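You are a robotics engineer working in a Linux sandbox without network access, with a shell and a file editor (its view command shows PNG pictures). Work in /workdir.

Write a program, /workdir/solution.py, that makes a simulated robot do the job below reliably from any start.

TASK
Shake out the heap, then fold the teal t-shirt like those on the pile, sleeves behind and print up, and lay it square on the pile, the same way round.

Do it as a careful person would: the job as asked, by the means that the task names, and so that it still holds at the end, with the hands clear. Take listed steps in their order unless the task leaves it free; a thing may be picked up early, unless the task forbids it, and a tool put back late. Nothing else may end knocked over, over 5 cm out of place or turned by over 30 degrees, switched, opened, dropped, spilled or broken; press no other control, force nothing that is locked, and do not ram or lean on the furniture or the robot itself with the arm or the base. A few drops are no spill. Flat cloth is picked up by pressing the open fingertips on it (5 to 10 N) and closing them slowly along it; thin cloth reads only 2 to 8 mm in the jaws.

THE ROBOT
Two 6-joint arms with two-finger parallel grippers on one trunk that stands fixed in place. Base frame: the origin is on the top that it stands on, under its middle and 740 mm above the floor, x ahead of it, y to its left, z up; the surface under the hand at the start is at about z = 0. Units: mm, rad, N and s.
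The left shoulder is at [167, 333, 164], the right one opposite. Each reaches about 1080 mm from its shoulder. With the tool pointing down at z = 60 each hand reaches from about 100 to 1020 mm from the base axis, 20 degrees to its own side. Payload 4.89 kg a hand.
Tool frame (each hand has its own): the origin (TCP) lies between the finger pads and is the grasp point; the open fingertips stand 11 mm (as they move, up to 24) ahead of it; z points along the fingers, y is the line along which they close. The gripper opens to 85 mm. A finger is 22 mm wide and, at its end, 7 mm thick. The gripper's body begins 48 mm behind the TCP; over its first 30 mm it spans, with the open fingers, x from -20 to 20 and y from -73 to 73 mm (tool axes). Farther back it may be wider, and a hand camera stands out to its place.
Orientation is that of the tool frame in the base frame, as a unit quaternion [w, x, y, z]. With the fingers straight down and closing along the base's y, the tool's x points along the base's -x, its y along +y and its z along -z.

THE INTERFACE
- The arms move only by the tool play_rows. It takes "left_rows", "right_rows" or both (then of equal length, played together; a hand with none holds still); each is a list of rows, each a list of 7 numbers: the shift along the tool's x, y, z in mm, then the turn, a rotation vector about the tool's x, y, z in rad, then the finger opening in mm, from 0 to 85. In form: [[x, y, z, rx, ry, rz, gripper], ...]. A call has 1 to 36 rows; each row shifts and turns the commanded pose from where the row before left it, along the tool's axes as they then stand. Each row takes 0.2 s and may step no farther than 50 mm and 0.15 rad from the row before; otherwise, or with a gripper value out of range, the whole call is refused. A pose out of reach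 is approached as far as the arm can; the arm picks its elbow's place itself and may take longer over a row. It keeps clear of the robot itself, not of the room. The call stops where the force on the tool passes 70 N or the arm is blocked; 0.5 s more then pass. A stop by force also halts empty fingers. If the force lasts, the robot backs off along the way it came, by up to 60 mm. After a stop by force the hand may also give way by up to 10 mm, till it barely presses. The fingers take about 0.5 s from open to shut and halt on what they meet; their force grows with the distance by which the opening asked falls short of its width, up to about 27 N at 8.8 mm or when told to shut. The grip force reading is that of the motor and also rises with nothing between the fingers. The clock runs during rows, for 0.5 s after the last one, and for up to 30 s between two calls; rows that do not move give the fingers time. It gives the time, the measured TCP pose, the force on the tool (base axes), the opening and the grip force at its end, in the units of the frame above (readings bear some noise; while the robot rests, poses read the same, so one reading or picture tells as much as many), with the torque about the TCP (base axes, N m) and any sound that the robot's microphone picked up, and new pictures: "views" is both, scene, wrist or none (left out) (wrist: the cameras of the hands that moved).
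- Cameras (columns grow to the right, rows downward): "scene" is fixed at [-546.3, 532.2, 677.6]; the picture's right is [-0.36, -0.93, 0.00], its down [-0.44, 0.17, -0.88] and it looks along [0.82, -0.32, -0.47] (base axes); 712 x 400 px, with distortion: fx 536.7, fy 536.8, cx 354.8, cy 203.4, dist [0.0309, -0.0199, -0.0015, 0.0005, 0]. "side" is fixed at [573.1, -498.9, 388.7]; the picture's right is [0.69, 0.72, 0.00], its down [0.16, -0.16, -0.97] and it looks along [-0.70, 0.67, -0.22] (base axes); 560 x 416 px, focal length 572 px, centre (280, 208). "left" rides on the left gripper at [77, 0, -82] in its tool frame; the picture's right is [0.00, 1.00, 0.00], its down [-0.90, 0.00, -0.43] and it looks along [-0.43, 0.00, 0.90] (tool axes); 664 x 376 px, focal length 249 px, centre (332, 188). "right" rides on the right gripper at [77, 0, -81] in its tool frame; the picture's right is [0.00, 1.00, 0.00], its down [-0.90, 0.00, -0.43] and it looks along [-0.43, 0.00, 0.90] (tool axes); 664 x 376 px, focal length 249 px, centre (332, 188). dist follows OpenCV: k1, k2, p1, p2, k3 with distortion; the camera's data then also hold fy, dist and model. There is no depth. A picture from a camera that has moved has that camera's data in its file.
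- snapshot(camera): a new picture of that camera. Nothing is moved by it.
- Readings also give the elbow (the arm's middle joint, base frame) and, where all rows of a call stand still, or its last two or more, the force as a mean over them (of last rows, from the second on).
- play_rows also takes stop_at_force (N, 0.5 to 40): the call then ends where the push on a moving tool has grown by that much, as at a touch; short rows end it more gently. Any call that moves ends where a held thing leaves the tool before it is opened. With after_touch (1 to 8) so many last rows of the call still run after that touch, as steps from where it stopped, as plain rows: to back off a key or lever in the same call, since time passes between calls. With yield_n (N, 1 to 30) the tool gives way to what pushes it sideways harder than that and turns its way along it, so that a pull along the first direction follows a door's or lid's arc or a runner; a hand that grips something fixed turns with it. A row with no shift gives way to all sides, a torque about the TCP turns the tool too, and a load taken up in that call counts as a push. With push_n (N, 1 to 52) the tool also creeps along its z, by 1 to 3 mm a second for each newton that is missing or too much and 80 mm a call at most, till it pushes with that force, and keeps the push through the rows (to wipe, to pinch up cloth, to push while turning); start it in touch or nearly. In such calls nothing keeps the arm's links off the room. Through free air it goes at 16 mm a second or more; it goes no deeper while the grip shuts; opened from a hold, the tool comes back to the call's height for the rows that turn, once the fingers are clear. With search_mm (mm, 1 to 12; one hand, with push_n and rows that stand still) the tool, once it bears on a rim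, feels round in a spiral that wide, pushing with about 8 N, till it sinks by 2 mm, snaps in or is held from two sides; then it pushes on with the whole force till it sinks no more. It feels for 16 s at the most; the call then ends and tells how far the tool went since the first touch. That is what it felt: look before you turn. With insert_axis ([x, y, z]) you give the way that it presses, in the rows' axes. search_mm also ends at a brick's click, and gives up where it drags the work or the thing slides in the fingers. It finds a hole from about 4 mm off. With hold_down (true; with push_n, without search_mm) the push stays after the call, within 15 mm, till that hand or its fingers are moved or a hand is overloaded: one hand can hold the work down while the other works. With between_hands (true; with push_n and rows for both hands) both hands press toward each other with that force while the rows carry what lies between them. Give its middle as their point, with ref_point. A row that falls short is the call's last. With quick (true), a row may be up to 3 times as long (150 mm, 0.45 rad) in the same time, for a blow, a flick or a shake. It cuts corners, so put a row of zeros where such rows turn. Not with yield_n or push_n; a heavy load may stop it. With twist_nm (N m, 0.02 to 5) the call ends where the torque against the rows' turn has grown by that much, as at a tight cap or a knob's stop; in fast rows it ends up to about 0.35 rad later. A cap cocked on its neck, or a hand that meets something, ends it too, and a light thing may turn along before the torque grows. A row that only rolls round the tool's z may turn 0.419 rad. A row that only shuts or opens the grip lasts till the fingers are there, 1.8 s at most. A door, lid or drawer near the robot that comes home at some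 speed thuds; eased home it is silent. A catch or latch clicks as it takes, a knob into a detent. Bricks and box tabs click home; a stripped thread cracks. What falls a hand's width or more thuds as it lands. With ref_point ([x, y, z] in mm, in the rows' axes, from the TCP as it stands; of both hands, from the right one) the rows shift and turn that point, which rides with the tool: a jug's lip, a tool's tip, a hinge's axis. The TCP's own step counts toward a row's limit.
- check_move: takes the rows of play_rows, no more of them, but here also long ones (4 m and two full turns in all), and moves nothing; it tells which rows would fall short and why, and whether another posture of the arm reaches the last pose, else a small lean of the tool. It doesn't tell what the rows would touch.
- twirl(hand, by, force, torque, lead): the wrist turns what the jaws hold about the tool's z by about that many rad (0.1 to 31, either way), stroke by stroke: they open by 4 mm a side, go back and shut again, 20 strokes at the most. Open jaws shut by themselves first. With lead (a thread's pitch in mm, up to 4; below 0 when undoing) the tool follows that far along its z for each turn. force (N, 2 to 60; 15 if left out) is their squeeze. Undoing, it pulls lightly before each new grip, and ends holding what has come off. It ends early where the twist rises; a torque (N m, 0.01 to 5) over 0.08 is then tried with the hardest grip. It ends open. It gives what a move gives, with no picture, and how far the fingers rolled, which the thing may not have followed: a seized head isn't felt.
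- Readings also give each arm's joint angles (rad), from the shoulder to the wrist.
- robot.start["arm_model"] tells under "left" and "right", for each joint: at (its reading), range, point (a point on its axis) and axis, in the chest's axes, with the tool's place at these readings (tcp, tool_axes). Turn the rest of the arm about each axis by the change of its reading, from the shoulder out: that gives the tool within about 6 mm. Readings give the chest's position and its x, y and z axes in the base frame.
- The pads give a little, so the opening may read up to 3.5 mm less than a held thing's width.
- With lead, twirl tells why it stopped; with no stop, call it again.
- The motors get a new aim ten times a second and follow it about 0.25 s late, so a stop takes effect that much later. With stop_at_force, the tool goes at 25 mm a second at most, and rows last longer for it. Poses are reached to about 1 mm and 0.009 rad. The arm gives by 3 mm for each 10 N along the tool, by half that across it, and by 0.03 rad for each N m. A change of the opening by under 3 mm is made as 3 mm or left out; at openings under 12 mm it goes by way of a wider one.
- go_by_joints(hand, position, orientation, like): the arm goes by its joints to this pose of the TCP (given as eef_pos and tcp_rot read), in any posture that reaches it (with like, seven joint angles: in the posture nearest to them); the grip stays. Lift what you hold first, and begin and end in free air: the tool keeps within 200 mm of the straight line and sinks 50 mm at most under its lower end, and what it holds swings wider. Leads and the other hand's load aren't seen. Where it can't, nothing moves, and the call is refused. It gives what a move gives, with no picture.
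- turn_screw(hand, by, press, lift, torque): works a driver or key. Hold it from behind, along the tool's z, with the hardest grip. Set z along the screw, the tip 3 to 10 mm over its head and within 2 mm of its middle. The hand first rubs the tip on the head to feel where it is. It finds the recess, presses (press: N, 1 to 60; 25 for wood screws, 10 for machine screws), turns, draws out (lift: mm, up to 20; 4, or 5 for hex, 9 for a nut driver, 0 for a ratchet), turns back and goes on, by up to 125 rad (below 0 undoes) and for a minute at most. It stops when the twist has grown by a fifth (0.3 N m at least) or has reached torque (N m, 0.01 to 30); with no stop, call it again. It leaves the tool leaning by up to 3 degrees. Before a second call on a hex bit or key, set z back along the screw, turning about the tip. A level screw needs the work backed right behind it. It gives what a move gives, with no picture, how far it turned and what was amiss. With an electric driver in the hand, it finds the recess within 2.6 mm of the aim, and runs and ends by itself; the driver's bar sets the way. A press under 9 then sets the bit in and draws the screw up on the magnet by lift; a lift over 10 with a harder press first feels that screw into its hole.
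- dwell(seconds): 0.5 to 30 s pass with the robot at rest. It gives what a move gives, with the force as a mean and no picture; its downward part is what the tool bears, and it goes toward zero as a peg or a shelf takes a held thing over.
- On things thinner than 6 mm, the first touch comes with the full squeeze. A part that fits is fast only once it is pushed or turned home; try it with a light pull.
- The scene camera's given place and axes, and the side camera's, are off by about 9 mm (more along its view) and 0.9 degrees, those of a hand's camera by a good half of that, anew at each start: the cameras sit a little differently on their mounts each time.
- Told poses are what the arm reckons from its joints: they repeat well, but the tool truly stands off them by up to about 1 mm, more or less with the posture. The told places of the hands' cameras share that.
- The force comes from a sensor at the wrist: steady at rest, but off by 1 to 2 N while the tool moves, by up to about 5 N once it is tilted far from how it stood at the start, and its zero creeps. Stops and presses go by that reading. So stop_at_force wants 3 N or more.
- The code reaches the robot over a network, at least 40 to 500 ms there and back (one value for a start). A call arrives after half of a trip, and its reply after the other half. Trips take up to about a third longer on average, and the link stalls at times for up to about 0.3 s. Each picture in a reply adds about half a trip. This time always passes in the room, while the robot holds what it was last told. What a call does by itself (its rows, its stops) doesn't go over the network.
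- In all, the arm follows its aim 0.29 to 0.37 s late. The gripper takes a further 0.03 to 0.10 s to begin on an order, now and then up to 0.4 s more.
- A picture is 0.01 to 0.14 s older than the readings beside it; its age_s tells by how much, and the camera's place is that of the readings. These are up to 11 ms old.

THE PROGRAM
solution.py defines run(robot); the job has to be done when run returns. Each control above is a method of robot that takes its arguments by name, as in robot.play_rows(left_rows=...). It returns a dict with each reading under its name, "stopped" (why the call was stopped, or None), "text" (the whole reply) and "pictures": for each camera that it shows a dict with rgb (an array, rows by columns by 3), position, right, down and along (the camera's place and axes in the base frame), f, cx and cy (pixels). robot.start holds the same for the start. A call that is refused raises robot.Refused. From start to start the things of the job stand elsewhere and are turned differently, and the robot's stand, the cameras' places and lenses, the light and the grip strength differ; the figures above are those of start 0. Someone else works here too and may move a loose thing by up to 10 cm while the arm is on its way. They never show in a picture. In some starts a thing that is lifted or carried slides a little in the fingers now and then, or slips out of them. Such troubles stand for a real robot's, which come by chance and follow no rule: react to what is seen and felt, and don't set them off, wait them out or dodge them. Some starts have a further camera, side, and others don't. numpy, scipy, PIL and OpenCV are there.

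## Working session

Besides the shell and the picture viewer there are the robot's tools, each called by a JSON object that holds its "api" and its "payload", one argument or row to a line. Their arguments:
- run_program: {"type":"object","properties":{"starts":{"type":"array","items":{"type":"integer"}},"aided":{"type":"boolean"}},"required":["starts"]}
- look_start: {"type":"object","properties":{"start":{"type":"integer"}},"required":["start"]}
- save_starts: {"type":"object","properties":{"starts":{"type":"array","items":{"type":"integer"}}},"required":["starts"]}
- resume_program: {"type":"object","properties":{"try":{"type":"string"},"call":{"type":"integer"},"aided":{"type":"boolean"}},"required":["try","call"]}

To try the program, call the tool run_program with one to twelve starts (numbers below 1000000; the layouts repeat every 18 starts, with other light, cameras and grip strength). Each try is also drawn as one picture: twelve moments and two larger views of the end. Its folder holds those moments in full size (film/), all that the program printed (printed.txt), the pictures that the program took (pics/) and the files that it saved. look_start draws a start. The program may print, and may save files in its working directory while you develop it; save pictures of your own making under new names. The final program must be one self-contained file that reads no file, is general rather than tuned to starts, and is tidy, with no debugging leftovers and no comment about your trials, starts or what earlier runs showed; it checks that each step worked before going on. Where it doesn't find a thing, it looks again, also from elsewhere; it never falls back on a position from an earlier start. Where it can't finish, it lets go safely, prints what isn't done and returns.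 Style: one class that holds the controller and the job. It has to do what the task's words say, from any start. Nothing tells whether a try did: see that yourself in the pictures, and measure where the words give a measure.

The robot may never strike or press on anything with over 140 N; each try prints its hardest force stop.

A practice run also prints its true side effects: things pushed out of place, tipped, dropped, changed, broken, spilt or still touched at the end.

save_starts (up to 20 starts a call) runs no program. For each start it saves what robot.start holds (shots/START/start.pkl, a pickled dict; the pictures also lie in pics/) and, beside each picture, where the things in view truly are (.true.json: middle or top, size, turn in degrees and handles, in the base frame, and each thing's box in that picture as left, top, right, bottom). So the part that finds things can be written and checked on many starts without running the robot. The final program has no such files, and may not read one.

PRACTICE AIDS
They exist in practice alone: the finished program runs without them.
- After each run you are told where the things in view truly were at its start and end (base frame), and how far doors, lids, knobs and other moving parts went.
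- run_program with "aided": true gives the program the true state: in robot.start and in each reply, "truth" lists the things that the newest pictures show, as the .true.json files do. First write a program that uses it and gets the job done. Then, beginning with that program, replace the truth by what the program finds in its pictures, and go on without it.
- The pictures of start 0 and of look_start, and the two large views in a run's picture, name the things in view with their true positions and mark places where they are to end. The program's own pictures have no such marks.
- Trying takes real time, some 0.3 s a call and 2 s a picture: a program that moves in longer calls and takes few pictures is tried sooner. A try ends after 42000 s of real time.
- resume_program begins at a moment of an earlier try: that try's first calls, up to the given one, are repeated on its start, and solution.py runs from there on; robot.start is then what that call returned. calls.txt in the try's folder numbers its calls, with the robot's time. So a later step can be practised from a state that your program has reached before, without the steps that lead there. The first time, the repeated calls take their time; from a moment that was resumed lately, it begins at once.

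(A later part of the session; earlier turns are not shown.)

View /workdir/tmp/a.png

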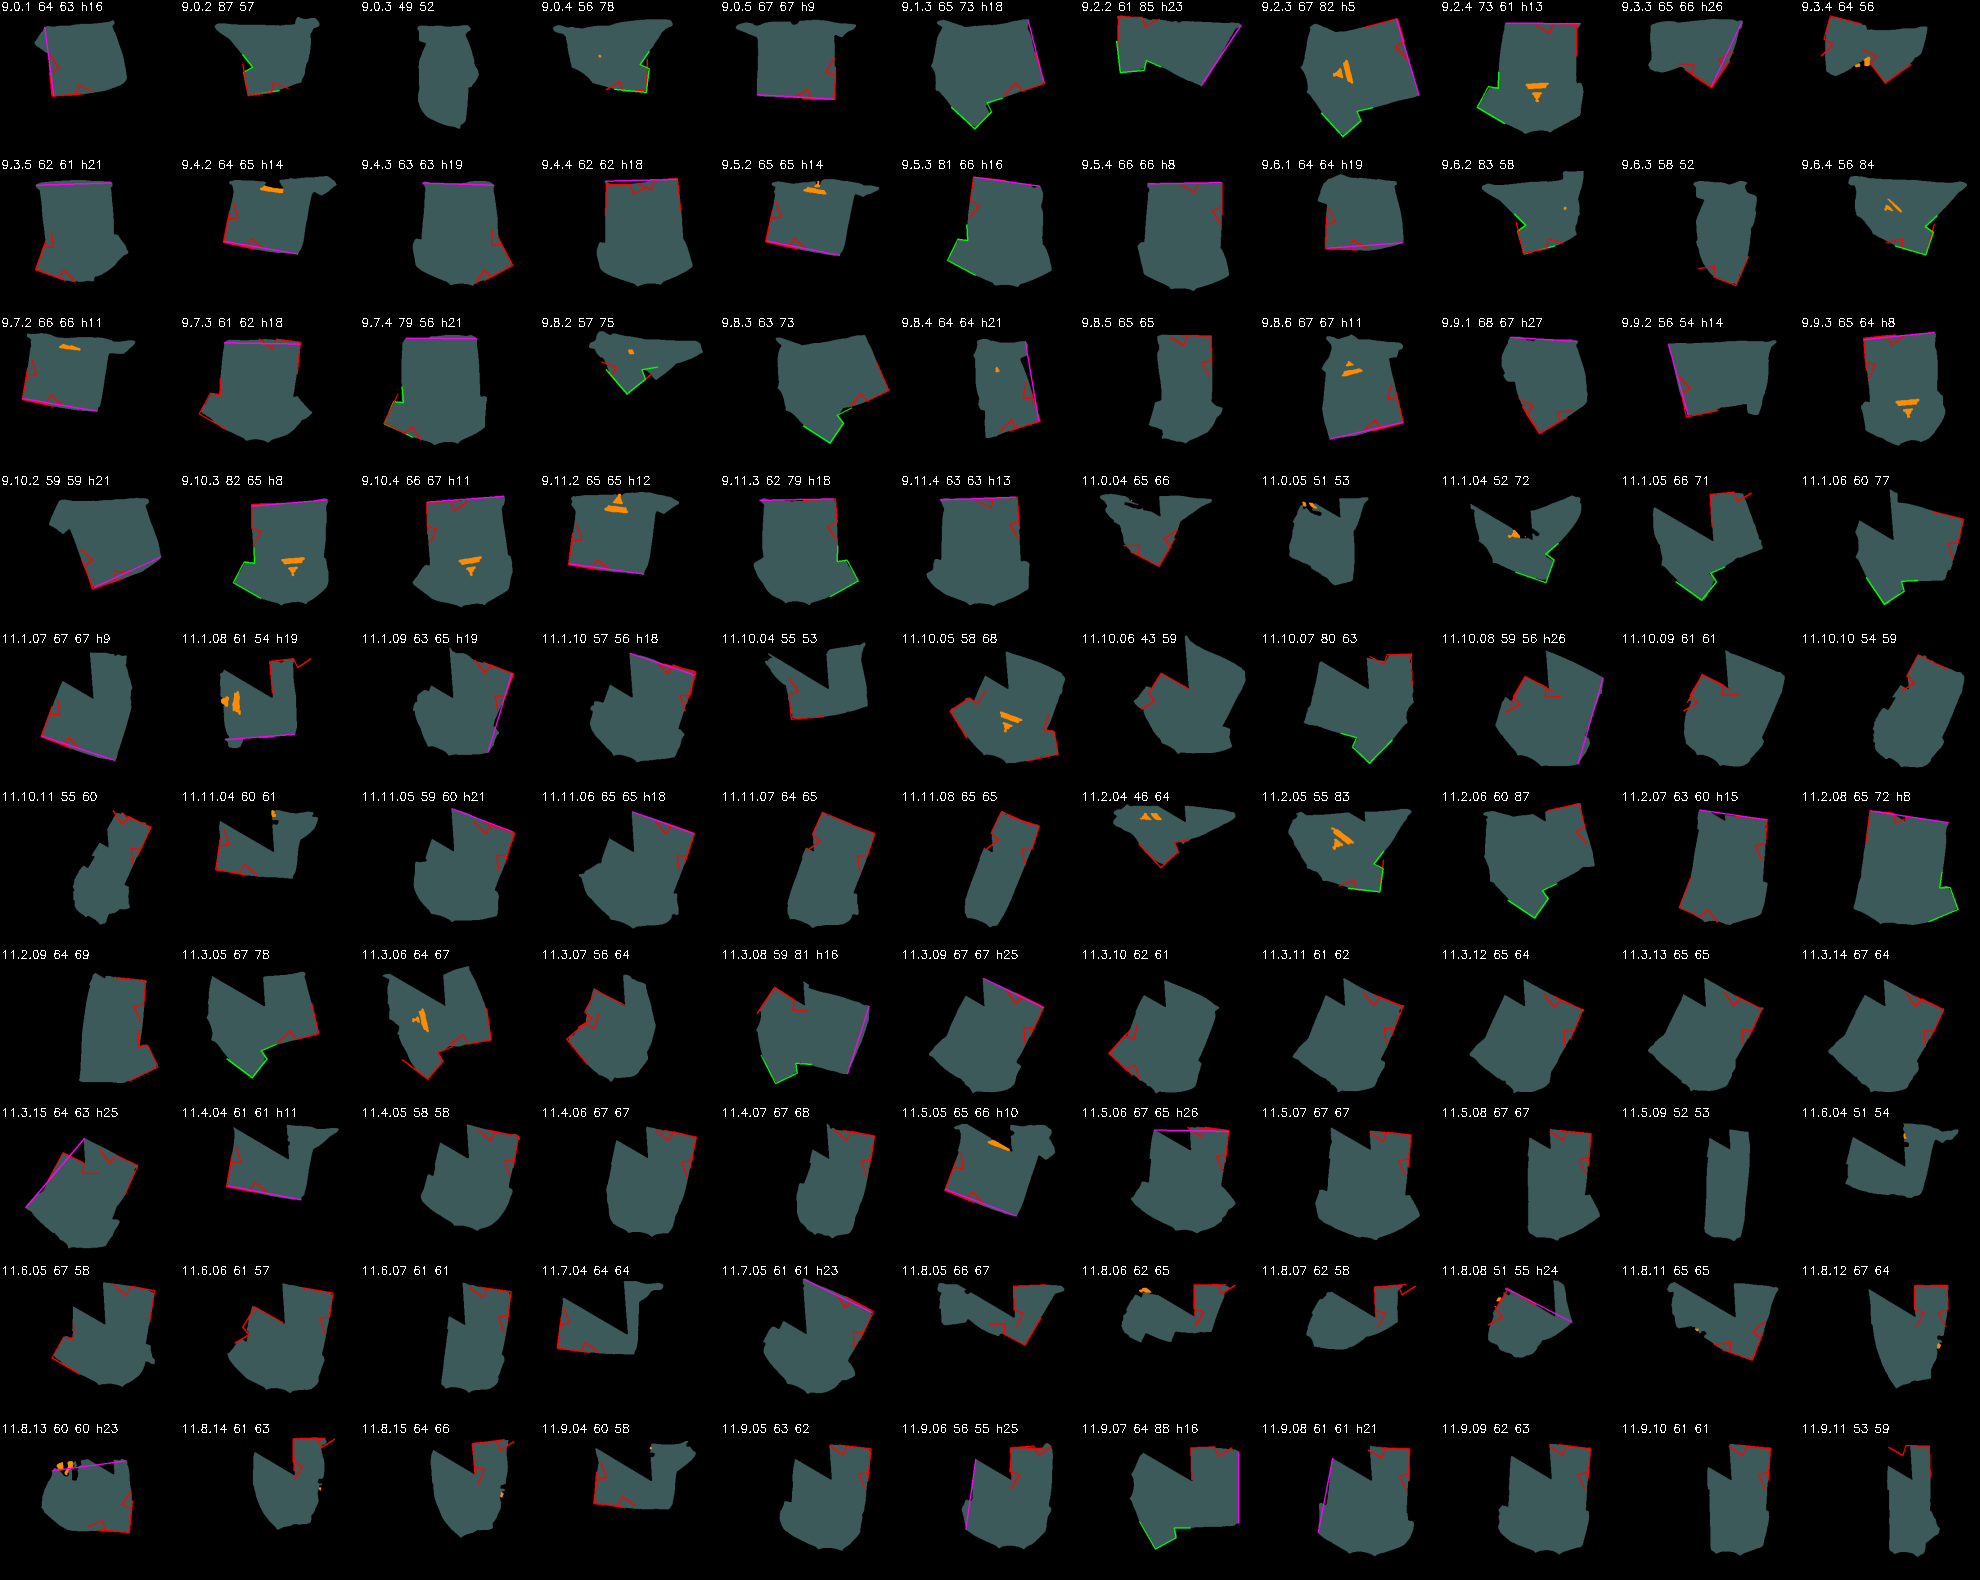

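```bash
cd /workdir; cat dev/a_arm.py
```

```text
"""Shakes out a heaped t-shirt, folds it and lays it on the pile of folded ones.

A hand's pose is [x, y, z, yaw, lean x, lean y, opening]: the place of the shut fingertips (mm), the turn
about the vertical and the way the fingers point off straight down (degrees), and the finger opening (mm).
Pictures are spread over a grid on the table, on which all things are found.
"""
import itertools
from types import SimpleNamespace

import cv2
import numpy as np
from scipy.optimize import least_squares
from scipy.spatial.transform import Rotation

HANDS = ("left", "right")
SIDE = {"left": 1.0, "right": -1.0}
X, Y, Z, YAW, LEAN_X, LEAN_Y, GRIP = range(7)
LEAN, TURNS = slice(LEAN_X, GRIP), slice(YAW, GRIP)
TIP = 24.0
CELL = 2.0
GRID_X, GRID_Y = np.meshgrid(np.arange(0, 860, CELL), np.arange(-640, 780, CELL), indexing="ij")
SHIRT_WIDTH, SHIRT_LENGTH, NECK_WIDTH = 345.0, 482.0, 112.0


def unit(v):
    v = np.asarray(v, float)
    return v / max(np.linalg.norm(v), 1e-9)


def across(v):
    return np.array([-v[1], v[0]])


def heading(degrees):
    return np.array([np.cos(np.radians(degrees)), np.sin(np.radians(degrees))])


def bearing(v):
    return np.degrees(np.arctan2(v[1], v[0]))


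def wrap(angle, near=0.0, period=360.0):
    return (angle - near + period / 2) % period - period / 2 + near


def apart(a, b):
    return np.linalg.norm(np.asarray(a)[..., :2] - np.asarray(b)[..., :2], axis=-1)


class Trouble(Exception):
    """A step did not come out as planned."""


class ShirtFolder:
    def __init__(self, robot):
        self.robot = robot
        self.state = robot.start
        self.base = {h: np.array(robot.start["arm_model"][h]["point"][0][:2], float) for h in HANDS}
        self.grip = {h: min(85.0, self.width(h)) for h in HANDS}
        self.random = np.random.default_rng(0)
        self.mount = {h: np.zeros(6) for h in HANDS}
        self.wall, self.shelf = 700.0, 690.0
        self.clutter = np.zeros(GRID_X.shape, bool)
        self.free = np.full(GRID_X.shape, 999.0)
        self.clutter_top = 62.0
        self.pile = None
        self.middle = 60.0
        self.held = []
        self.print_up = False

    # ------------------------------------------------------------------ the arms' model

    @staticmethod
    def rotations(poses):
        poses = np.atleast_2d(poses)
        zero = np.zeros(len(poses))
        lean = Rotation.from_rotvec(np.radians(np.column_stack([poses[:, LEAN_Y], -poses[:, LEAN_X], zero])))
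        spin = Rotation.from_rotvec(np.radians(np.column_stack([zero, zero, poses[:, YAW]])))
        return (lean * spin).as_matrix() @ np.diag([-1.0, 1.0, -1.0])

    @staticmethod
    def retreat(opening):
        """How far the open fingertips stand behind the shut ones."""
        return 57.0 * (1 - np.sqrt(1 - (max(opening / 2 - 5, 0) / 57.0) ** 2))

    def width(self, hand):
        return self.state[hand + "_grip_width"]

    def force(self, hand):
        return np.array(self.state[hand + "_ft_force"], float)

    def pose(self, hand):
        w, x, y, z = self.state[hand + "_tcp_rot"]
        rot = Rotation.from_quat([x, y, z, w]).as_matrix()
        tip = np.array(self.state[hand + "_eef_pos"], float) + TIP * rot[:, 2]
        lean = unit(rot[:2, 2]) * np.degrees(np.arccos(np.clip(-rot[2, 2], -1, 1)))
        upright = Rotation.from_rotvec(np.radians([-lean[1], lean[0], 0])).as_matrix() @ rot
        joints = np.degrees(self.state[hand + "_joint angles"])
        yaw = wrap(bearing(-upright[:2, 0]), SIDE[hand] * (joints[-1] - joints[0]))
        return np.array([*tip, yaw, *lean, self.grip[hand]])

    def poses(self):
        return {h: self.pose(h) for h in HANDS}

    def skeleton(self, hand, poses):
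        """Spheres that wrap the arm at these poses, and how far each pose is from a limit or a thing (mm)."""
        poses = np.atleast_2d(poses)
        side, up = SIDE[hand], np.array([0.0, 0.0, 1.0])
        tx, ty, tz = np.moveaxis(self.rotations(poses), 2, 0)
        tip = poses[:, :3]
        wrist = tip - (242 + TIP) * tz
        foot = np.array([*self.base[hand], 164.0])
        offset = wrist - foot
        rho = np.hypot(offset[:, 0], offset[:, 1])
        pan = np.arctan2(offset[:, 1], offset[:, 0]) + side * np.arcsin(np.minimum(134 / rho, 1))
        out = np.column_stack([np.cos(pan), np.sin(pan), 0 * pan])
        inward = side * np.cross(out, up)
        link = side * np.cross(inward, tz)
        link /= np.linalg.norm(link, axis=1, keepdims=True)
        knuckle = wrist - 100 * link
        r, h = ((knuckle - foot) * out).sum(1), knuckle[:, 2] - foot[2]
        span = np.hypot(r, h)
        rise = np.arctan2(r, h) - np.arccos(np.clip((425 ** 2 + span ** 2 - 392 ** 2) / (850 * span), -1, 1))
        elbow = foot + 425 * (np.sin(rise)[:, None] * out + np.cos(rise)[:, None] * up)
        cuff, shoulder = knuckle - 127 * inward, foot + 138 * inward
        roll = wrap(np.degrees(np.arctan2((link * ty).sum(1), -(link * tx).sum(1))), np.degrees(pan) - poses[:, YAW])
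        half = poses[:, GRIP, None] / 2
        tool = [(tip - 22 * tz + k * (half + 4) * ty, 16) for k in (-1, 1)]
        tool += [(tip - 80 * tz + k * (16 + 0.7 * half) * ty, 30) for k in (-1, 1)]
        tool += [(tip - 112 * tz + 84 * tx, 34), (tip - 135 * tz + 50 * tx, 22)]
        tool += [(tip - d * tz, 44) for d in (135, 180, 225, 275)] + [(wrist - 50 * link, 44)]
        fore = [(knuckle - 10 * link, 46), (knuckle - 65 * inward, 44), (cuff, 48)]
        fore += [(cuff + (elbow - cuff) * t, 42 + 14 * t) for t in (0.17, 0.34, 0.5, 0.67, 0.84, 1.0)]
        upper = [(elbow + 70 * inward, 60), (elbow + 145 * inward, 62)]
        upper += [(shoulder + (elbow - foot) * t, 48) for t in (0.17, 0.34, 0.5, 0.67, 0.84)]
        upper += [(shoulder + 10 * inward, 64), (foot + 70 * inward, 62), (foot + 0 * out, 64), (foot - 110 * up + 0 * out, 76)]
        parts = tool + fore + upper
        centres = np.stack([c for c, _ in parts], 1)
        radii = np.array([r for _, r in parts], float)
        n, m = len(tool), len(tool) + len(fore)
        own = np.minimum(self.gap(centres[:, :n + 1], radii[:n + 1], centres[:, m + 2:], radii[m + 2:]),
                         self.gap(centres[:, :n - 1], radii[:n - 1], centres[:, n + 3:m], radii[n + 3:m]))
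        own = np.minimum(own, self.gap(centres[:, 4:6], radii[4:6], centres[:, n + 2:n + 3], radii[n + 2:n + 3]))
        post = np.array([[[-0.08 * z, 0.0, z] for z in range(40, 960, 70)]])
        things = np.hypot(self.lookup(self.free, centres[:, :n]), np.maximum(centres[:, :n, 2] - self.clutter_top, 0))
        margins = [own - 12, 808 - span, span - 165, rho - 175, 3 * (168 - np.abs(roll)),
                   self.gap(centres[:, :m], radii[:m], post, np.full(post.shape[1], 50.0)) - 10,
                   (things - radii[:n]).min(1) + 4, (centres[:, 2:m, 2] - radii[2:m]).min(1),
                   self.wall - 8 - (centres[..., 0] + radii).max(1),
                   self.shelf - 8 - (centres[..., 1] + radii).max(1)]
        return centres, radii, np.min(margins, 0)

    @staticmethod
    def gap(a, ra, b, rb):
        distance = np.linalg.norm(a[..., :, None, :] - b[..., None, :, :], axis=-1)
        return (distance - ra[:, None] - rb).min((-1, -2))

    def room(self, poses):
        """The room (mm) of the left arm, of the right arm and between the two, at each pair of poses."""
        (a, ra, ma), (b, rb, mb) = (self.skeleton(h, poses[h]) for h in HANDS)
        return np.array(np.broadcast_arrays(ma, mb, self.gap(a, ra, b, rb) - 15))

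    def clearance(self, tracks):
        """The least room that the arms have along these waypoints, a tight first one left aside."""
        room = self.room(self.sample(tracks, 45.0, 12.0))
        return (room[:, 1:] - np.minimum(room[:, :1], 0)).min()

    def ease(self, tracks, others=None):
        """These waypoints with the hands turned and leant just as far as it takes to give the arms room."""
        tracks = {h: np.array(t, float) for h, t in tracks.items()}
        still = {h: (others or self.poses())[h] for h in HANDS if h not in tracks}
        scale = np.array([22.0, 11.0, 11.0])
        best = np.zeros((len(tracks), 3))
        for i in range(len(next(iter(tracks.values())))):
            before = best
            for spread in (0.0, 1.6, 1.1, 0.7, 0.45, 0.3, 0.18):
                tries = best + spread * self.random.normal(size=(70 if spread else 2, *best.shape))
                tries[0], tries[1] = best, 0.5 * best
                poses = {h: t[i] + np.pad(tries[:, k] * scale, ((0, 0), (3, 1))) for k, (h, t) in enumerate(tracks.items())}
                lack = np.maximum(11 - self.room({**still, **poses}), 0)
                cost = (lack ** 2).sum(0) / 5 + (tries ** 2 + 0.6 * (tries - before) ** 2).sum((1, 2))
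                best = tries[cost.argmin()]
                if cost.min() < 1.5:
                    break
            for k, track in enumerate(tracks.values()):
                track[i, TURNS] += best[k] * scale
        return {h: list(t) for h, t in tracks.items()}

    # ------------------------------------------------------------------ motion

    def complete(self, tracks, start=None):
        """Both hands' waypoints from where they stand; a hand with none, or with fewer, holds still."""
        count = max(len(t) for t in tracks.values())
        full = {}
        for hand, pose in (start or self.poses()).items():
            track = [pose, *tracks.get(hand, [])]
            full[hand] = np.array(track + track[-1:] * (count + 1 - len(track)), float)
        return full

    @staticmethod
    def sample(tracks, step, turn):
        change = np.array([np.diff(t, axis=0) for t in tracks.values()])
        spin, tilt = np.abs(change[..., YAW]), np.linalg.norm(change[..., LEAN], axis=2)
        swing = np.sqrt(spin ** 2 + tilt ** 2 + 0.8 * spin * tilt)
        length = np.linalg.norm(change[..., :3], axis=2) + TIP * np.radians(tilt + 0.6 * spin)
        counts = np.ceil(np.maximum(length / step, swing / turn).max(0) - 1e-6).clip(1).astype(int)
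        times = np.concatenate([[0]] + [i + np.arange(1, n + 1) / n for i, n in enumerate(counts)])
        return {h: np.column_stack([np.interp(times, np.arange(len(t)), c) for c in t.T]) for h, t in tracks.items()}

    def play(self, tracks, step=110.0, turn=20.0, views="none", check=True, **options):
        """Moves the hands through their waypoints, `step` mm and `turn` degrees a row at most."""
        full = self.complete(tracks)
        if check and self.clearance(full) < -8:
            raise Trouble("no clear way for the arms")
        if step > 48 or turn > 8:
            options["quick"] = True
        rows = {}
        for hand, poses in self.sample({h: full[h] for h in tracks}, step, turn).items():
            rot = self.rotations(poses)
            tcp = poses[:, :3] - TIP * rot[:, :, 2]
            shift = np.einsum("nji,nj->ni", rot[:-1], np.diff(tcp, axis=0))
            twist = Rotation.from_matrix(rot[:-1].transpose(0, 2, 1) @ rot[1:]).as_rotvec()
            rows[hand + "_rows"] = np.column_stack([shift, twist, poses[1:, GRIP].clip(0, 85)]).tolist()
        count = len(next(iter(rows.values())))
        for first in range(0, count, 36):
            part = {k: v[first:first + 36] for k, v in rows.items()}
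            self.send(**part, views=views if first + 36 >= count else "none", **options)
            if self.state["stopped"]:
                break
        if self.state["stopped"] and "stop_at_force" not in options:
            raise Trouble(self.state["stopped"])
        if not options.keys() & {"stop_at_force", "push_n"}:
            if any(np.linalg.norm(self.pose(h)[:3] - full[h][-1, :3]) > 25 for h in tracks):
                raise Trouble("a hand fell short")

    def send(self, **call):
        try:
            self.state = self.robot.play_rows(**call)
        except self.robot.Refused as refusal:
            raise Trouble(f"a move was refused: {refusal}") from None
        self.grip.update({h: call[h + "_rows"][-1][-1] for h in HANDS if h + "_rows" in call})

    @staticmethod
    def vary(pose, shift=(), z=None, grip=None):
        pose = np.array(pose, float)
        pose[:len(shift)] += shift
        if z is not None:
            pose[Z] = z
        if grip is not None:
            pose[GRIP] = grip
        return pose

    def rest(self, hand):
        return np.array([420, 40 + 400 * SIDE[hand], 380, 0, 0, 0, 85.0])

    def route(self, goals, height=150.0, patience=0):
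        """A clear way to these poses that crosses the table no lower than `height`, or None."""
        now = self.poses()
        lift = {h: self.vary(now[h], z=max(now[h][Z], 60)) for h in goals}
        rise = {h: self.vary(now[h], z=max(now[h][Z], height)) for h in goals}
        over = {h: self.vary(goals[h], z=max(goals[h][Z], height)) for h in goals}
        home = {h: np.array([450, 30 + 300 * SIDE[h], 300, -20 * SIDE[h], 0, 0, now[h][GRIP]]) for h in goals}

        def detour(start):
            noise = [60, 60, 60, 25, 12, 12, 0] * self.random.normal(size=(len(goals), 7))
            via = {h: start[h] + (home[h] - start[h]) * self.random.random() + n for h, n in zip(goals, noise)}
            return {h: self.vary(pose, z=max(pose[Z], height)) for h, pose in via.items()}

        def ways():
            for stops in ([rise, over], [rise, home, over], [lift, over], [lift, home, over]):
                for order in [(None,) * 2] + list(itertools.product(goals, repeat=2)):
                    way = [stops[0]]
                    for start, end, first in zip(stops, stops[1:], order):
                        way += [{h: end[h] if first in (None, h) else start[h] for h in goals}, end]
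                    yield way + [goals]
            for _ in range(patience):
                yield [lift, detour(rise), detour(over), over, goals]

        for way in ways():
            way = [b for a, b in zip([now] + way, way) if any(np.abs(a[h] - b[h]).max() > 0.5 for h in goals)] or [goals]
            tracks = {h: [stop[h] for stop in way] for h in goals}
            if self.clearance(self.complete(tracks)) >= -3:
                return tracks
        return None

    def travel(self, goals, views="none"):
        way = self.route(goals, patience=600)
        if way is None:
            raise Trouble("no clear way for the arms")
        self.play(way, step=130, turn=24, views=views)

    # ------------------------------------------------------------------ grasping

    def grasp_options(self, hand, spot):
        """Postures in which this hand can pinch at the spot, with their spheres and their cost."""
        poses, cost = [], []
        pan = bearing(spot.point - self.base[hand]) + 15 * SIDE[hand]
        for flip, swing, lean in itertools.product((0, 180), (0, 22, -22), (0, 12, -12, 24, -24, 36, -36)):
            yaw = wrap(bearing(spot.closing) - 90 + flip + swing, pan)
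            tilt = lean * heading(yaw)
            poses.append([*(spot.point + 8 * unit(tilt)), 0, yaw, *tilt, spot.opening])
            cost.append(np.linalg.norm(tilt - spot.lean) + abs(swing) * 1.2 + abs(yaw - pan) / 12)
        poses = np.array(poses)
        centres, radii, margin = self.skeleton(hand, poses)
        keep = (margin > 0) & (self.skeleton(hand, poses + [0, 0, 60, 0, 0, 0, 0])[2] > 0)
        return poses[keep], centres[keep], radii, (np.array(cost) - np.minimum(margin, 24) / 3)[keep]

    def plan_grasp(self, spots, sequel, orders=None):
        """Picks hands and postures for pinching at the spots so that the moves after it are possible too.

        sequel(grasps, spot_of) gives those moves' waypoints. Returns (grasps, spot_of, waypoints), or None.
        """
        choices = []
        for order in orders or itertools.permutations(HANDS, len(spots)):
            options = [self.grasp_options(h, spot) for h, spot in zip(order, spots)]
            if any(len(option[0]) == 0 for option in options):
                continue
            reach = sum(apart(spot.point, self.base[h]) for h, spot in zip(order, spots)) / 15
            if len(order) == 1:
                choices += [(cost + reach, order, [pose]) for pose, cost in zip(options[0][0], options[0][3])]
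                continue
            (pa, a, ra, ca), (pb, b, rb, cb) = options
            room = self.gap(a[:, None], ra, b[None], rb) - 18
            choices += [(ca[i] + cb[j] + reach - min(room[i, j], 30) / 3, order, [pa[i], pb[j]]) for i, j in np.argwhere(room > 0)]
        tried = []
        for _, order, poses in sorted(choices, key=lambda choice: choice[0]):
            yaws = np.array([pose[YAW] for pose in poses])
            if sum(order == o and np.abs(yaws - y).max() < 90 for o, y in tried) >= 2:
                continue
            tried.append((order, yaws))
            grasps, spot_of = dict(zip(order, poses)), dict(zip(order, spots))
            hover = {h: self.vary(grasps[h], z=25) if h in grasps else self.rest(h) for h in HANDS}
            if self.route(hover) is None:
                continue
            after = self.ease(sequel({h: self.vary(p, grip=0) for h, p in grasps.items()}, spot_of), hover)
            if self.clearance(self.complete(after, hover)) > -2:
                return grasps, spot_of, after
        return None

    def pinch(self, grasps, press=7.0):
        """Sets the open fingertips down at the grasp poses and closes them along the cloth."""
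        floor = {}
        for hand, pose in grasps.items():
            lean = np.radians(np.linalg.norm(pose[LEAN]))
            floor[hand] = 10 * np.sin(lean) - self.retreat(pose[GRIP]) * np.cos(lean)
        self.travel({h: self.vary(grasps[h], z=floor[h] + 24) if h in grasps else self.rest(h) for h in HANDS})
        high = grasps
        for _ in range(2):
            down = {h: [self.vary(p, z=floor[h] - 0.5)] for h, p in high.items()}
            self.play(down, step=5.5, turn=8, check=False, stop_at_force=6)
            high = {h: p for h, p in grasps.items() if self.pose(h)[Z] > floor[h] + 3.5 and self.force(h)[Z] < 3}
            if not high:
                break
        if any(self.pose(h)[Z] > floor[h] + 24 for h in grasps):
            raise Trouble("something lies under the fingers")
        tracks = {}
        for hand, pose in grasps.items():
            now, wiggle = self.pose(hand), 1.3 * heading(pose[YAW])
            tracks[hand] = [self.vary(now, wiggle * (i % 2 == 0), grip=pose[GRIP] * part)
                            for i, part in enumerate((1, 0.68, 0.36, 0, 0))]
        self.play(tracks, step=40, turn=8, check=False, push_n=press)
        self.check_hold(grasps)

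    def check_hold(self, hands):
        if min(self.width(h) for h in hands) < 0.8:
            raise Trouble("the fingers hold no cloth")

    def release(self, wipes, gap=26.0):
        """Opens the fingers, draws each hand off along its wipe, which smooths the pinched bit, and lifts it."""
        tracks = {}
        for hand, wipe in wipes.items():
            now = self.vary(self.pose(hand), grip=self.width(hand) + gap)
            tracks[hand] = [self.vary(now, 1.5 * unit(wipe)), self.vary(now, (*wipe * 0.2, 1.5)),
                            self.vary(now, (*wipe * 0.6, 3)), self.vary(now, (*wipe, 12)), self.vary(now, (*wipe, 45))]
        if self.clearance(self.complete(tracks)) < -3:
            tracks = self.ease(tracks)
        self.play(tracks, step=45, turn=8, check=False)

    def let_go(self):
        """Lowers whatever is held, opens the hands and lifts them clear."""
        holding = [h for h in HANDS if self.grip[h] < 10]
        if any(self.width(h) > 0.8 and self.pose(h)[Z] > 140 for h in holding):
            low = self.ease({h: [self.vary(self.pose(h), z=min(self.pose(h)[Z], 110))] for h in holding})
            if self.clearance(self.complete(low)) > -8:
                self.play(low, step=40, turn=8, check=False)
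        if holding:
            self.play({h: [self.vary(self.pose(h), (0, 0, 4 * i), grip=50) for i in (1, 2, 3)] for h in holding},
                      step=40, turn=8, check=False)
        self.play(self.ease({h: [self.vary(p, z=max(p[Z], 160))] for h, p in self.poses().items()}), 45, 8, check=False)
```

```bash
cd /workdir; cat dev/b_see.py dev/c_shirt.py
```

```text
    # ------------------------------------------------------------------ cameras

    def picture(self, hand):
        """The hand camera's newest picture, with its place corrected for the way it sits on its mount."""
        raw = self.state["pictures"][hand]
        axes = np.column_stack([raw["right"], raw["down"], raw["along"]])
        return SimpleNamespace(hand=hand, rgb=raw["rgb"], f=raw["f"], centre=np.array([raw["cx"], raw["cy"]]),
                               place=np.array(raw["position"], float) + axes @ self.mount[hand][:3],
                               axes=axes @ Rotation.from_rotvec(self.mount[hand][3:]).as_matrix())

    def photograph(self, goals):
        """Moves the open hands to these poses, or as near as there is room, and takes their pictures."""
        goals = self.ease({h: [[*goals[h], 85.0] if h in goals else self.rest(h)] for h in HANDS})
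        self.travel({h: goals[h][0] for h in HANDS}, views="wrist")
        for hand in HANDS:
            if hand not in self.state["pictures"]:
                self.state["pictures"][hand] = self.robot.snapshot(camera=hand)["pictures"][hand]
        return {h: self.picture(h) for h in HANDS}

    @staticmethod
    def past_fingers(u, v):
        """Whether these directions of a hand camera pass its open fingers."""
        return (v < 0.12) | ((np.abs(u) < 0.26) & (v < 0.6)) | (v < 0.12 + 0.6 * (np.abs(u) - 0.64))

    def features(self, picture):
        grey = cv2.cvtColor(picture.rgb, cv2.COLOR_RGB2GRAY).astype(np.float32)
        grey = (255 * np.sqrt(grey / np.percentile(grey, 97)).clip(0, 1)).astype(np.uint8)
        points, marks = cv2.SIFT_create(0, 4, 0.012, 12, 1.4, True).detectAndCompute(grey, None)
        uv = (np.array([p.pt for p in points]) + 0.5 - picture.centre) / picture.f
        keep = self.past_fingers(uv[:, 0], uv[:, 1] + 0.03)
        rays = np.column_stack([uv, np.ones(len(uv))])[keep]
        return SimpleNamespace(rays=rays / np.linalg.norm(rays, axis=1, keepdims=True),
                               marks=np.sqrt(marks / marks.sum(1, keepdims=True))[keep],
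                               sizes=np.array([p.size for p in points])[keep])

    @staticmethod
    def meeting(a, ray_a, b, ray_b):
        """By what angle two rays miss each other, how far along each they come closest, and their angle's sine."""
        normal = np.cross(ray_a, ray_b)
        sine = np.maximum(np.linalg.norm(normal, axis=-1), 1e-6)
        far_a, far_b = ((np.cross(b - a, ray) * normal).sum(-1) / sine ** 2 for ray in (ray_b, ray_a))
        return ((b - a) * normal).sum(-1) / sine / np.maximum(np.hypot(far_a, far_b), 1), far_a, far_b, sine

    def calibrate(self, pictures):
        """Finds how the hand cameras sit on their mounts, from the marks that several pictures share."""
        found, matches = [self.features(p) for p in pictures], []
        for i, j in itertools.combinations(range(len(pictures)), 2):
            a, b = found[i], found[j]
            ray_a, ray_b = (a.rays @ pictures[i].axes.T)[:, None], (b.rays @ pictures[j].axes.T)[None]
            miss, far_a, far_b, sine = self.meeting(pictures[i].place, ray_a, pictures[j].place, ray_b)
            point = pictures[i].place + far_a[..., None] * ray_a
            likely = (np.abs(miss) < 0.04) & (np.minimum(far_a, far_b) > 100) & (np.maximum(far_a, far_b) < 1100)
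            likely &= (sine > 0.15) & (point[..., Z] > -40) & ((point[..., Z] < 170) | (point[..., Y] > self.shelf))
            likely &= np.minimum(*(apart(point, self.base[h]) for h in HANDS)) > 130
            likely &= np.abs(np.log(np.abs(a.sizes[:, None] * far_a / (b.sizes * far_b + 1e-9)) + 1e-9)) < 0.43
            unlike = np.where(likely, np.sqrt(np.maximum(2 - 2 * a.marks @ b.marks.T, 0)), 2)
            best, two = unlike.argmin(1), np.partition(unlike, 1, axis=1)
            sure = (unlike.argmin(0)[best] == np.arange(len(best))) & (two[:, 0] < np.minimum(0.42, 0.8 * two[:, 1]))
            matches += [(i, j, *a.rays[p], *b.rays[best[p]], np.hypot(a.sizes[p], b.sizes[best[p]])) for p in np.flatnonzero(sure)]
        if len(matches) < 60:
            return
        matches = np.array(matches)
        i, j = matches[:, :2].T.astype(int)
        places, axes = np.array([p.place for p in pictures]), np.array([p.axes for p in pictures])
        owner, usual = [HANDS.index(p.hand) for p in pictures], np.array([4.5] * 3 + [0.008] * 3)

        def misses(guess):
            mount = (guess.reshape(2, 6) * usual)[owner]
            turned = axes @ Rotation.from_rotvec(mount[:, 3:]).as_matrix()
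            moved = places + np.einsum("nij,nj->ni", axes, mount[:, :3])
            miss = self.meeting(moved[i], np.einsum("nij,nj->ni", turned[i], matches[:, 2:5]),
                                moved[j], np.einsum("nij,nj->ni", turned[j], matches[:, 5:8]))[0]
            return miss / np.hypot(0.0012, 0.00018 * matches[:, 8])

        guess = np.zeros(12)
        for tolerance in np.geomspace(18, 2, 12):
            weights = 1 / (1 + (misses(guess) / tolerance) ** 2)
            guess = least_squares(lambda g: np.r_[misses(g) * weights, g], guess, max_nfev=5).x
        self.mount = dict(zip(HANDS, guess.reshape(2, 6) * usual))
        for picture in pictures:
            picture.place = picture.place + picture.axes @ self.mount[picture.hand][:3]
            picture.axes = picture.axes @ Rotation.from_rotvec(self.mount[picture.hand][3:]).as_matrix()

    def plan_view(self, picture, z):
        """The picture spread over the grid at height z, white-balanced on the table, and where it is valid."""
        local = (np.stack([GRID_X, GRID_Y, np.full_like(GRID_X, z)], -1) - picture.place) @ picture.axes
        uv = local[..., :2] / np.maximum(local[..., 2:], 1.0)
        pixel = (picture.centre + picture.f * uv - 0.5).astype(np.float32)
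        valid = (pixel > 0).all(-1) & (pixel < np.array(picture.rgb.shape[1::-1]) - 1).all(-1)
        valid &= self.past_fingers(uv[..., 0], uv[..., 1])
        view = cv2.remap(cv2.GaussianBlur(picture.rgb.astype(np.float32), (0, 0), 0.6), pixel, None, cv2.INTER_LINEAR)
        sample = view[valid & (GRID_X > 100) & (GRID_X < 720) & (np.abs(GRID_Y) < 470)][::7]
        grey = sample[np.ptp(sample, axis=1) < 0.3 * sample.max(1)]
        return view / np.maximum(np.median(grey if len(grey) > 200 else sample, axis=0), 1), valid

    @staticmethod
    def colours(view):
        """How teal and how warm (the print's orange and yellow) each cell is, from 0 to 1."""
        r, g, b = np.moveaxis(view, -1, 0)
        teal = np.clip((g - r) / (g + r + 0.06) / 0.27, 0, 1) * (b < 1.16 * g + 0.02)
        warm = np.clip(((r - b) / (r + b + 0.06) - 0.1) / 0.3, 0, 1) * (r > 0.55)
        return teal, warm

    def merge(self, pictures, z=2.0, skip_pile=False):
        """Where these pictures together show cloth, the print and anything at all, at height z."""
        total, cloth, ink = 0, 0, 0
        for picture in pictures:
            view, valid = self.plan_view(picture, z)
            if skip_pile:
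                rim = self.box(self.pile, 14)
                shade = picture.place[:2] + (rim - picture.place[:2]) * (picture.place[Z] - z) / (picture.place[Z] - self.pile.top)
                valid &= ~self.filled(np.vstack([rim, shade]))
            teal, warm = self.colours(view)
            weight = valid / (apart(np.stack([GRID_X, GRID_Y], -1), picture.place) ** 2 + 250.0 ** 2) ** 2 * 1e11
            total, cloth, ink = total + weight, cloth + np.maximum(teal, warm) * weight, ink + warm * weight
        table = (GRID_X > 20) & (GRID_X < self.wall) & (GRID_Y < 590) & (GRID_Y > -580)
        return (cloth > 0.55 * total) & table, (ink > 0.4 * total) & table, total > 0

    # ------------------------------------------------------------------ shapes on the grid

    @staticmethod
    def index(points):
        return np.round((np.asarray(points)[..., :2] - [GRID_X[0, 0], GRID_Y[0, 0]]) / CELL).astype(int)

    def lookup(self, grid, points):
        index = self.index(points).clip(0, np.array(grid.shape) - 1)
        return grid[index[..., 0], index[..., 1]]

    def filled(self, points):
        hull = cv2.convexHull(self.index(points)[:, ::-1].astype(np.int32))
        return cv2.fillConvexPoly(np.zeros(GRID_X.shape, np.uint8), hull, 1) > 0

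    @staticmethod
    def box(shape, margin=0.0):
        return np.array([shape.centre + i * (shape.length / 2 + margin) * shape.axis + j * (shape.width / 2 + margin) * across(shape.axis)
                         for i, j in ((1, 1), (1, -1), (-1, -1), (-1, 1))])

    @staticmethod
    def blobs(mask, least=4000.0):
        mask = cv2.morphologyEx(mask.astype(np.uint8), cv2.MORPH_OPEN, cv2.getStructuringElement(cv2.MORPH_CROSS, (3, 3)))
        mask = cv2.morphologyEx(mask, cv2.MORPH_CLOSE, np.ones((3, 3), np.uint8))
        contours = cv2.findContours(mask, cv2.RETR_EXTERNAL, cv2.CHAIN_APPROX_NONE)[0]
        found = [cv2.drawContours(np.zeros_like(mask), [c], 0, 1, -1) > 0 for c in contours if cv2.contourArea(c) * CELL ** 2 > least]
        return sorted(found, key=lambda blob: -blob.sum())

    @staticmethod
    def cells(mask):
        return np.column_stack([GRID_X[mask], GRID_Y[mask]])

    @staticmethod
    def distance(mask):
        """How far each cell is from the mask (mm)."""
        return CELL * cv2.distanceTransform((~mask).astype(np.uint8), cv2.DIST_L2, 5)

    @staticmethod
    def outline(mask):
        contours = cv2.findContours(mask.astype(np.uint8), cv2.RETR_EXTERNAL, cv2.CHAIN_APPROX_NONE)[0]
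        return max(contours, key=len)[:, 0, ::-1] * CELL + [GRID_X[0, 0], GRID_Y[0, 0]]

    def corners(self, mask, radius=36.0):
        """The outline's jutting points, each with its outward direction and the share of cloth round it."""
        rim, inside = self.outline(mask), self.cells(mask)
        disc = cv2.getStructuringElement(cv2.MORPH_ELLIPSE, (2 * int(radius / CELL) + 1,) * 2).astype(np.float32)
        share = self.lookup(cv2.filter2D(mask.astype(np.float32), -1, disc / disc.sum()), rim)
        found = []
        for i in np.argsort(share):
            if share[i] < 0.44 and all(apart(rim[i], corner.point) > 45 for corner in found):
                outward = unit(rim[i] - inside[apart(inside, rim[i]) < 45].mean(0))
                found.append(SimpleNamespace(point=rim[i], outward=outward, share=share[i]))
        return found

    def rectangle(self, mask, towards):
        """The rectangle that the mask fills, with its axis as near to `towards` as it goes."""
        points = self.cells(mask)
        angle = wrap(cv2.minAreaRect(points.astype(np.float32))[2], bearing(towards), 90)
        axis = heading(angle)
        (back, front), (right, left) = (np.percentile(points @ way, (1.5, 98.5)) for way in (axis, across(axis)))
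        length, width = (front - back) / 0.97, (left - right) / 0.97
        return SimpleNamespace(centre=axis * (back + front) / 2 + across(axis) * (left + right) / 2, axis=axis,
                               length=length, width=width, fill=len(points) * CELL ** 2 / (length * width))

    # ------------------------------------------------------------------ the workplace

    def survey(self):
        """Looks over the table from several sides: sets the cameras right and finds the wall, the pile and other things."""
        stations = [((380, 280, 490, 0, -20, 0), (380, -150, 490, 0, -20, 0)),
                    ((330, 330, 330, -80, 0, 0), (430, -60, 300, -100, 0, 0)),
                    ((480, 200, 400, -165, 10, 0), (480, -220, 330, -150, 0, 0)),
                    ((430, 160, 260, -100, 0, 15), (360, -280, 400, 60, 0, 0)),
                    ((400, 200, 330, 80, 0, 0), (520, -130, 300, 165, 0, 0)),
                    ((450, 300, 490, 0, -9, 0), (450, -200, 490, 0, -9, 0))]
        views = [self.photograph(dict(zip(HANDS, station))) for station in stations]
        self.calibrate([picture for view in views for picture in view.values()])
        self.wall = self.find_wall(views[-1].values())
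        self.find_clutter(views[-1]["left"])
        self.find_pile([views[0], views[-1]])

    def find_wall(self, pictures):
        """Where the table ends ahead: the nearest line across it at which the colour changes."""
        changes = []
        for picture in pictures:
            view, valid = self.plan_view(picture, 0.0)
            strip = np.abs(GRID_Y[0] - picture.place[Y]) < 140
            shade = np.median(np.log(view[:, strip] + 0.02), axis=1)
            step = np.abs(shade[6:] - shade[:-6]).sum(1) + 4 * np.abs((shade[6:] - shade[:-6]) @ [1, 0, -1])
            changes.append(step * valid[3:-3, strip].all(1))
        change = np.min(changes, 0) * (GRID_X[3:-3, 0] > 640)
        return GRID_X[3 + np.argmax(change > 0.6 * change.max()), 0] if change.max() > 0.12 else 730.0

    def find_clutter(self, picture):
        """Marks the table as taken from the first sharp edge on its left side outward."""
        view, valid = self.plan_view(picture, 55.0)
        shade = cv2.GaussianBlur(np.log(view.mean(-1) + 0.05).astype(np.float32), (0, 0), 1.3)
        slope = np.hypot(*np.gradient(shade))
        cloth = self.distance(np.maximum(*self.colours(view)) > 0.7) < 30
        edges = (slope > 0.035) & (self.distance(~valid) > 8) & ~cloth & (GRID_Y > 150) & (GRID_X < self.wall - 70)
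        _, labels, stats, _ = cv2.connectedComponentsWithStats(edges.astype(np.uint8))
        edges &= stats[:, 2:4].max(1)[labels] * CELL > 50
        self.clutter = np.maximum.accumulate(edges | (GRID_Y > 600), axis=1)
        nearest = np.argmax(valid.any(1)) + 12
        self.clutter[:nearest] |= self.clutter[nearest]

    def find_pile(self, views):
        """Finds the squarest printed block of cloth in these pairs of pictures, and measures it from above."""
        best, choice = 0.0, None
        for view in views:
            cloth, ink, _ = self.merge([view["right"]], 60.0)
            for blob in self.blobs(cloth, 25000):
                score = self.rectangle(blob, (1, 0)).fill + 0.2 * ((ink & blob).sum() > 250)
                if score > best + 0.03:
                    best, choice = score, self.cells(blob).mean(0)
        if choice is None:
            raise Trouble("the pile isn't to be seen")
        self.measure_pile(choice)

    def measure_pile(self, near):
        for _ in range(3):
            pictures = self.photograph({"right": (near[X] + 115, near[Y], 420, 0, -18, 0),
                                        "left": (near[X] + 115, near[Y] + 330, 420, 0, -18, -14)})
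            close, rays = self.distance(self.filled(np.array([near]))) < 250, []
            for picture in pictures.values():
                cloth, ink, _ = self.merge([picture], 60.0)
                blob = max(self.blobs(cloth & close) or [close], key=lambda b: (b & (self.distance(~close) > 150)).sum())
                if (ink & blob).sum() > 150:
                    rays += [picture.place, unit(np.array([*self.cells(ink & blob).mean(0), 60.0]) - picture.place)]
            if len(rays) < 4:
                continue
            mark = rays[0] + self.meeting(*rays)[1] * rays[1]
            cloth, _, _ = self.merge([pictures["right"]], mark[Z] - 8)
            blob = min(self.blobs(cloth), key=lambda b: self.lookup(self.distance(b), mark))
            pile = self.rectangle(blob, self.cells(blob).mean(0) - mark[:2])
            if apart(pile.centre, near) < 45 and pile.fill > 0.85:
                pile.top, pile.mark = mark[Z], mark[:2]
                self.pile, self.clutter_top = pile, max(mark[Z], 60.0)
                self.free = self.distance(self.clutter | self.filled(self.box(pile, 6)))
                return
            near = pile.centre
        raise Trouble("the pile can't be made out")

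    # ------------------------------------------------------------------ making out the shirt

    def look(self):
        """The loose shirt as it now lies: its cells, those of its print, and its corners."""
        pictures = []
        for x, reach, lean in ((450, 140, -9), (340, 190, -24), (520, 300, -9)):
            pictures += self.photograph({h: (x, self.middle + reach * SIDE[h], 490, 0, lean, 0) for h in HANDS}).values()
            cloth, _, seen = self.merge(pictures[-1:], self.pile.top)
            if (seen & ~cloth & self.filled(self.box(self.pile, -12))).sum() * CELL ** 2 > 1500:
                self.measure_pile(self.pile.centre)
            cloth, ink, seen = self.merge(pictures, skip_pile=True)
            blobs = self.blobs(cloth)
            unseen = ~seen & ~self.filled(self.box(self.pile, 90))
            if blobs and (self.distance(unseen)[blobs[0]] < 5).sum() < 12:
                break
        if not blobs:
            raise Trouble("the shirt isn't to be seen")
        return self.describe(blobs[0], ink)

    def describe(self, mask, ink):
        return SimpleNamespace(mask=mask, ink=self.cells(ink & mask), rim=self.outline(mask), cells=self.cells(mask),
                               area=mask.sum() * CELL ** 2, corners=self.corners(mask))

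    def find_hem(self, view):
        """The two corners that look most like those of the hem: a body's width apart, with straight edges at both."""
        off_rim = self.distance(view.mask & (self.distance(~view.mask) < 3))
        found = []
        for a, b in itertools.permutations(view.corners, 2):
            span, body, middle = apart(a.point, b.point), across(unit(b.point - a.point)), (a.point + b.point) / 2
            if abs(span - SHIRT_WIDTH) > 60 or not self.lookup(view.mask, middle + np.outer([50, 110, 170], body)).all():
                continue
            misfit = self.lookup(off_rim, np.linspace(a.point, b.point, 15)).mean() + abs(span - SHIRT_WIDTH + 5) / 8
            for corner in (a, b):
                misfit += min(self.lookup(off_rim, corner.point + np.outer(np.arange(20, 200, 15), heading(bearing(body) + swing))).mean()
                              + abs(swing) / 4 for swing in range(-24, 25, 3))
            rank = misfit + 6 * (self.was_held(a) + self.was_held(b)) * (view.area < 140000)
            found.append(SimpleNamespace(corners=(b, a), body=body, middle=middle, span=span, misfit=misfit, rank=rank))
        return min((hem for hem in found if hem.misfit < 28), key=lambda hem: hem.rank, default=None)

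    def was_held(self, corner):
        return any(apart(corner.point, place) < 60 for place in self.held)

    @staticmethod
    def find_neck(view, up):
        """The two high points of the neck opening, which the outline shows at its end towards `up`."""
        rim = view.rim[view.rim @ up > (view.rim @ up).max() - 45]
        side, best = across(up), None
        for middle in np.arange((rim @ side).min() + 30, (rim @ side).max() - 30, 4):
            offset = rim @ side - middle
            parts = [np.abs(offset - k * NECK_WIDTH / 2) < 7 for k in (1, -1)] + [np.abs(offset) < 25]
            parts += [np.abs(offset - k * (NECK_WIDTH / 2 + 26)) < 4 for k in (1, -1)]
            if all(part.any() for part in parts[:3]):
                tops = [rim[part][(rim[part] @ up).argmax()] if part.any() else None for part in parts]
                heights = [top @ up if top is not None else (rim @ up).min() for top in tops]
                relief = heights[0] + heights[1] - heights[2] - (heights[3] + heights[4]) / 2
                if best is None or relief > best[0]:
                    best = relief, tops[0], tops[1]
        return best[1:] if best and best[0] > 8 else None

    def find_flat(self, view, hem):
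        """The shirt's own frame if it lies spread out from hem to neck, else None."""
        neck = hem and self.find_neck(view, hem.body)
        if not neck:
            return None
        top = (neck[0] + neck[1]) / 2
        shirt = SimpleNamespace(top=top, down=unit(hem.middle - top), length=apart(hem.middle, top), hem=hem)
        edges = np.array([self.edges(view, shirt, u) for u in np.linspace(250, shirt.length - 45, 6)])
        shirt.girth = np.diff(edges).mean()
        shirt.down = unit(shirt.down * (shirt.length + 205) / 2 + across(shirt.down) * edges.mean())
        shoulders = self.edges(view, shirt, 62)
        square = abs(unit(neck[0] - neck[1]) @ shirt.down) < 0.2 and abs(across(hem.body) @ shirt.down) < 0.2
        whole = shirt.length > SHIRT_LENGTH - 60 and shirt.girth > SHIRT_WIDTH - 45 and min(-shoulders[0], shoulders[1]) > 125
        return shirt if square and whole else None

    @staticmethod
    def local(shirt, points):
        """Points as distance down from the neck's top and sideways from the middle line."""
        return (points - shirt.top) @ np.column_stack([shirt.down, across(shirt.down)])

    @staticmethod
    def world(shirt, u, v):
        return shirt.top + u * shirt.down + v * across(shirt.down)

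    def edges(self, view, shirt, u):
        """How far the cloth reaches to either side of the middle line, this far down from the neck."""
        local = self.local(shirt, view.cells)
        band = local[np.abs(local[:, 0] - u) < 5, 1]
        return np.array([band.min() - CELL / 2, band.max() + CELL / 2]) if len(band) else np.zeros(2)

    def nearest_corner(self, view, point):
        corner = min(view.corners, key=lambda c: apart(c.point, point))
        if apart(corner.point, point) > 60:
            raise Trouble("a corner isn't where it should be")
        return corner

    def inset(self, view, point, depth):
        """The place `depth` inside the outline where it comes nearest to the point, and the way out from there."""
        edge = view.rim[apart(view.rim, point).argmin()]
        outward = unit(edge - view.cells[apart(view.cells, edge) < 40].mean(0))
        return edge - depth * outward, outward
```

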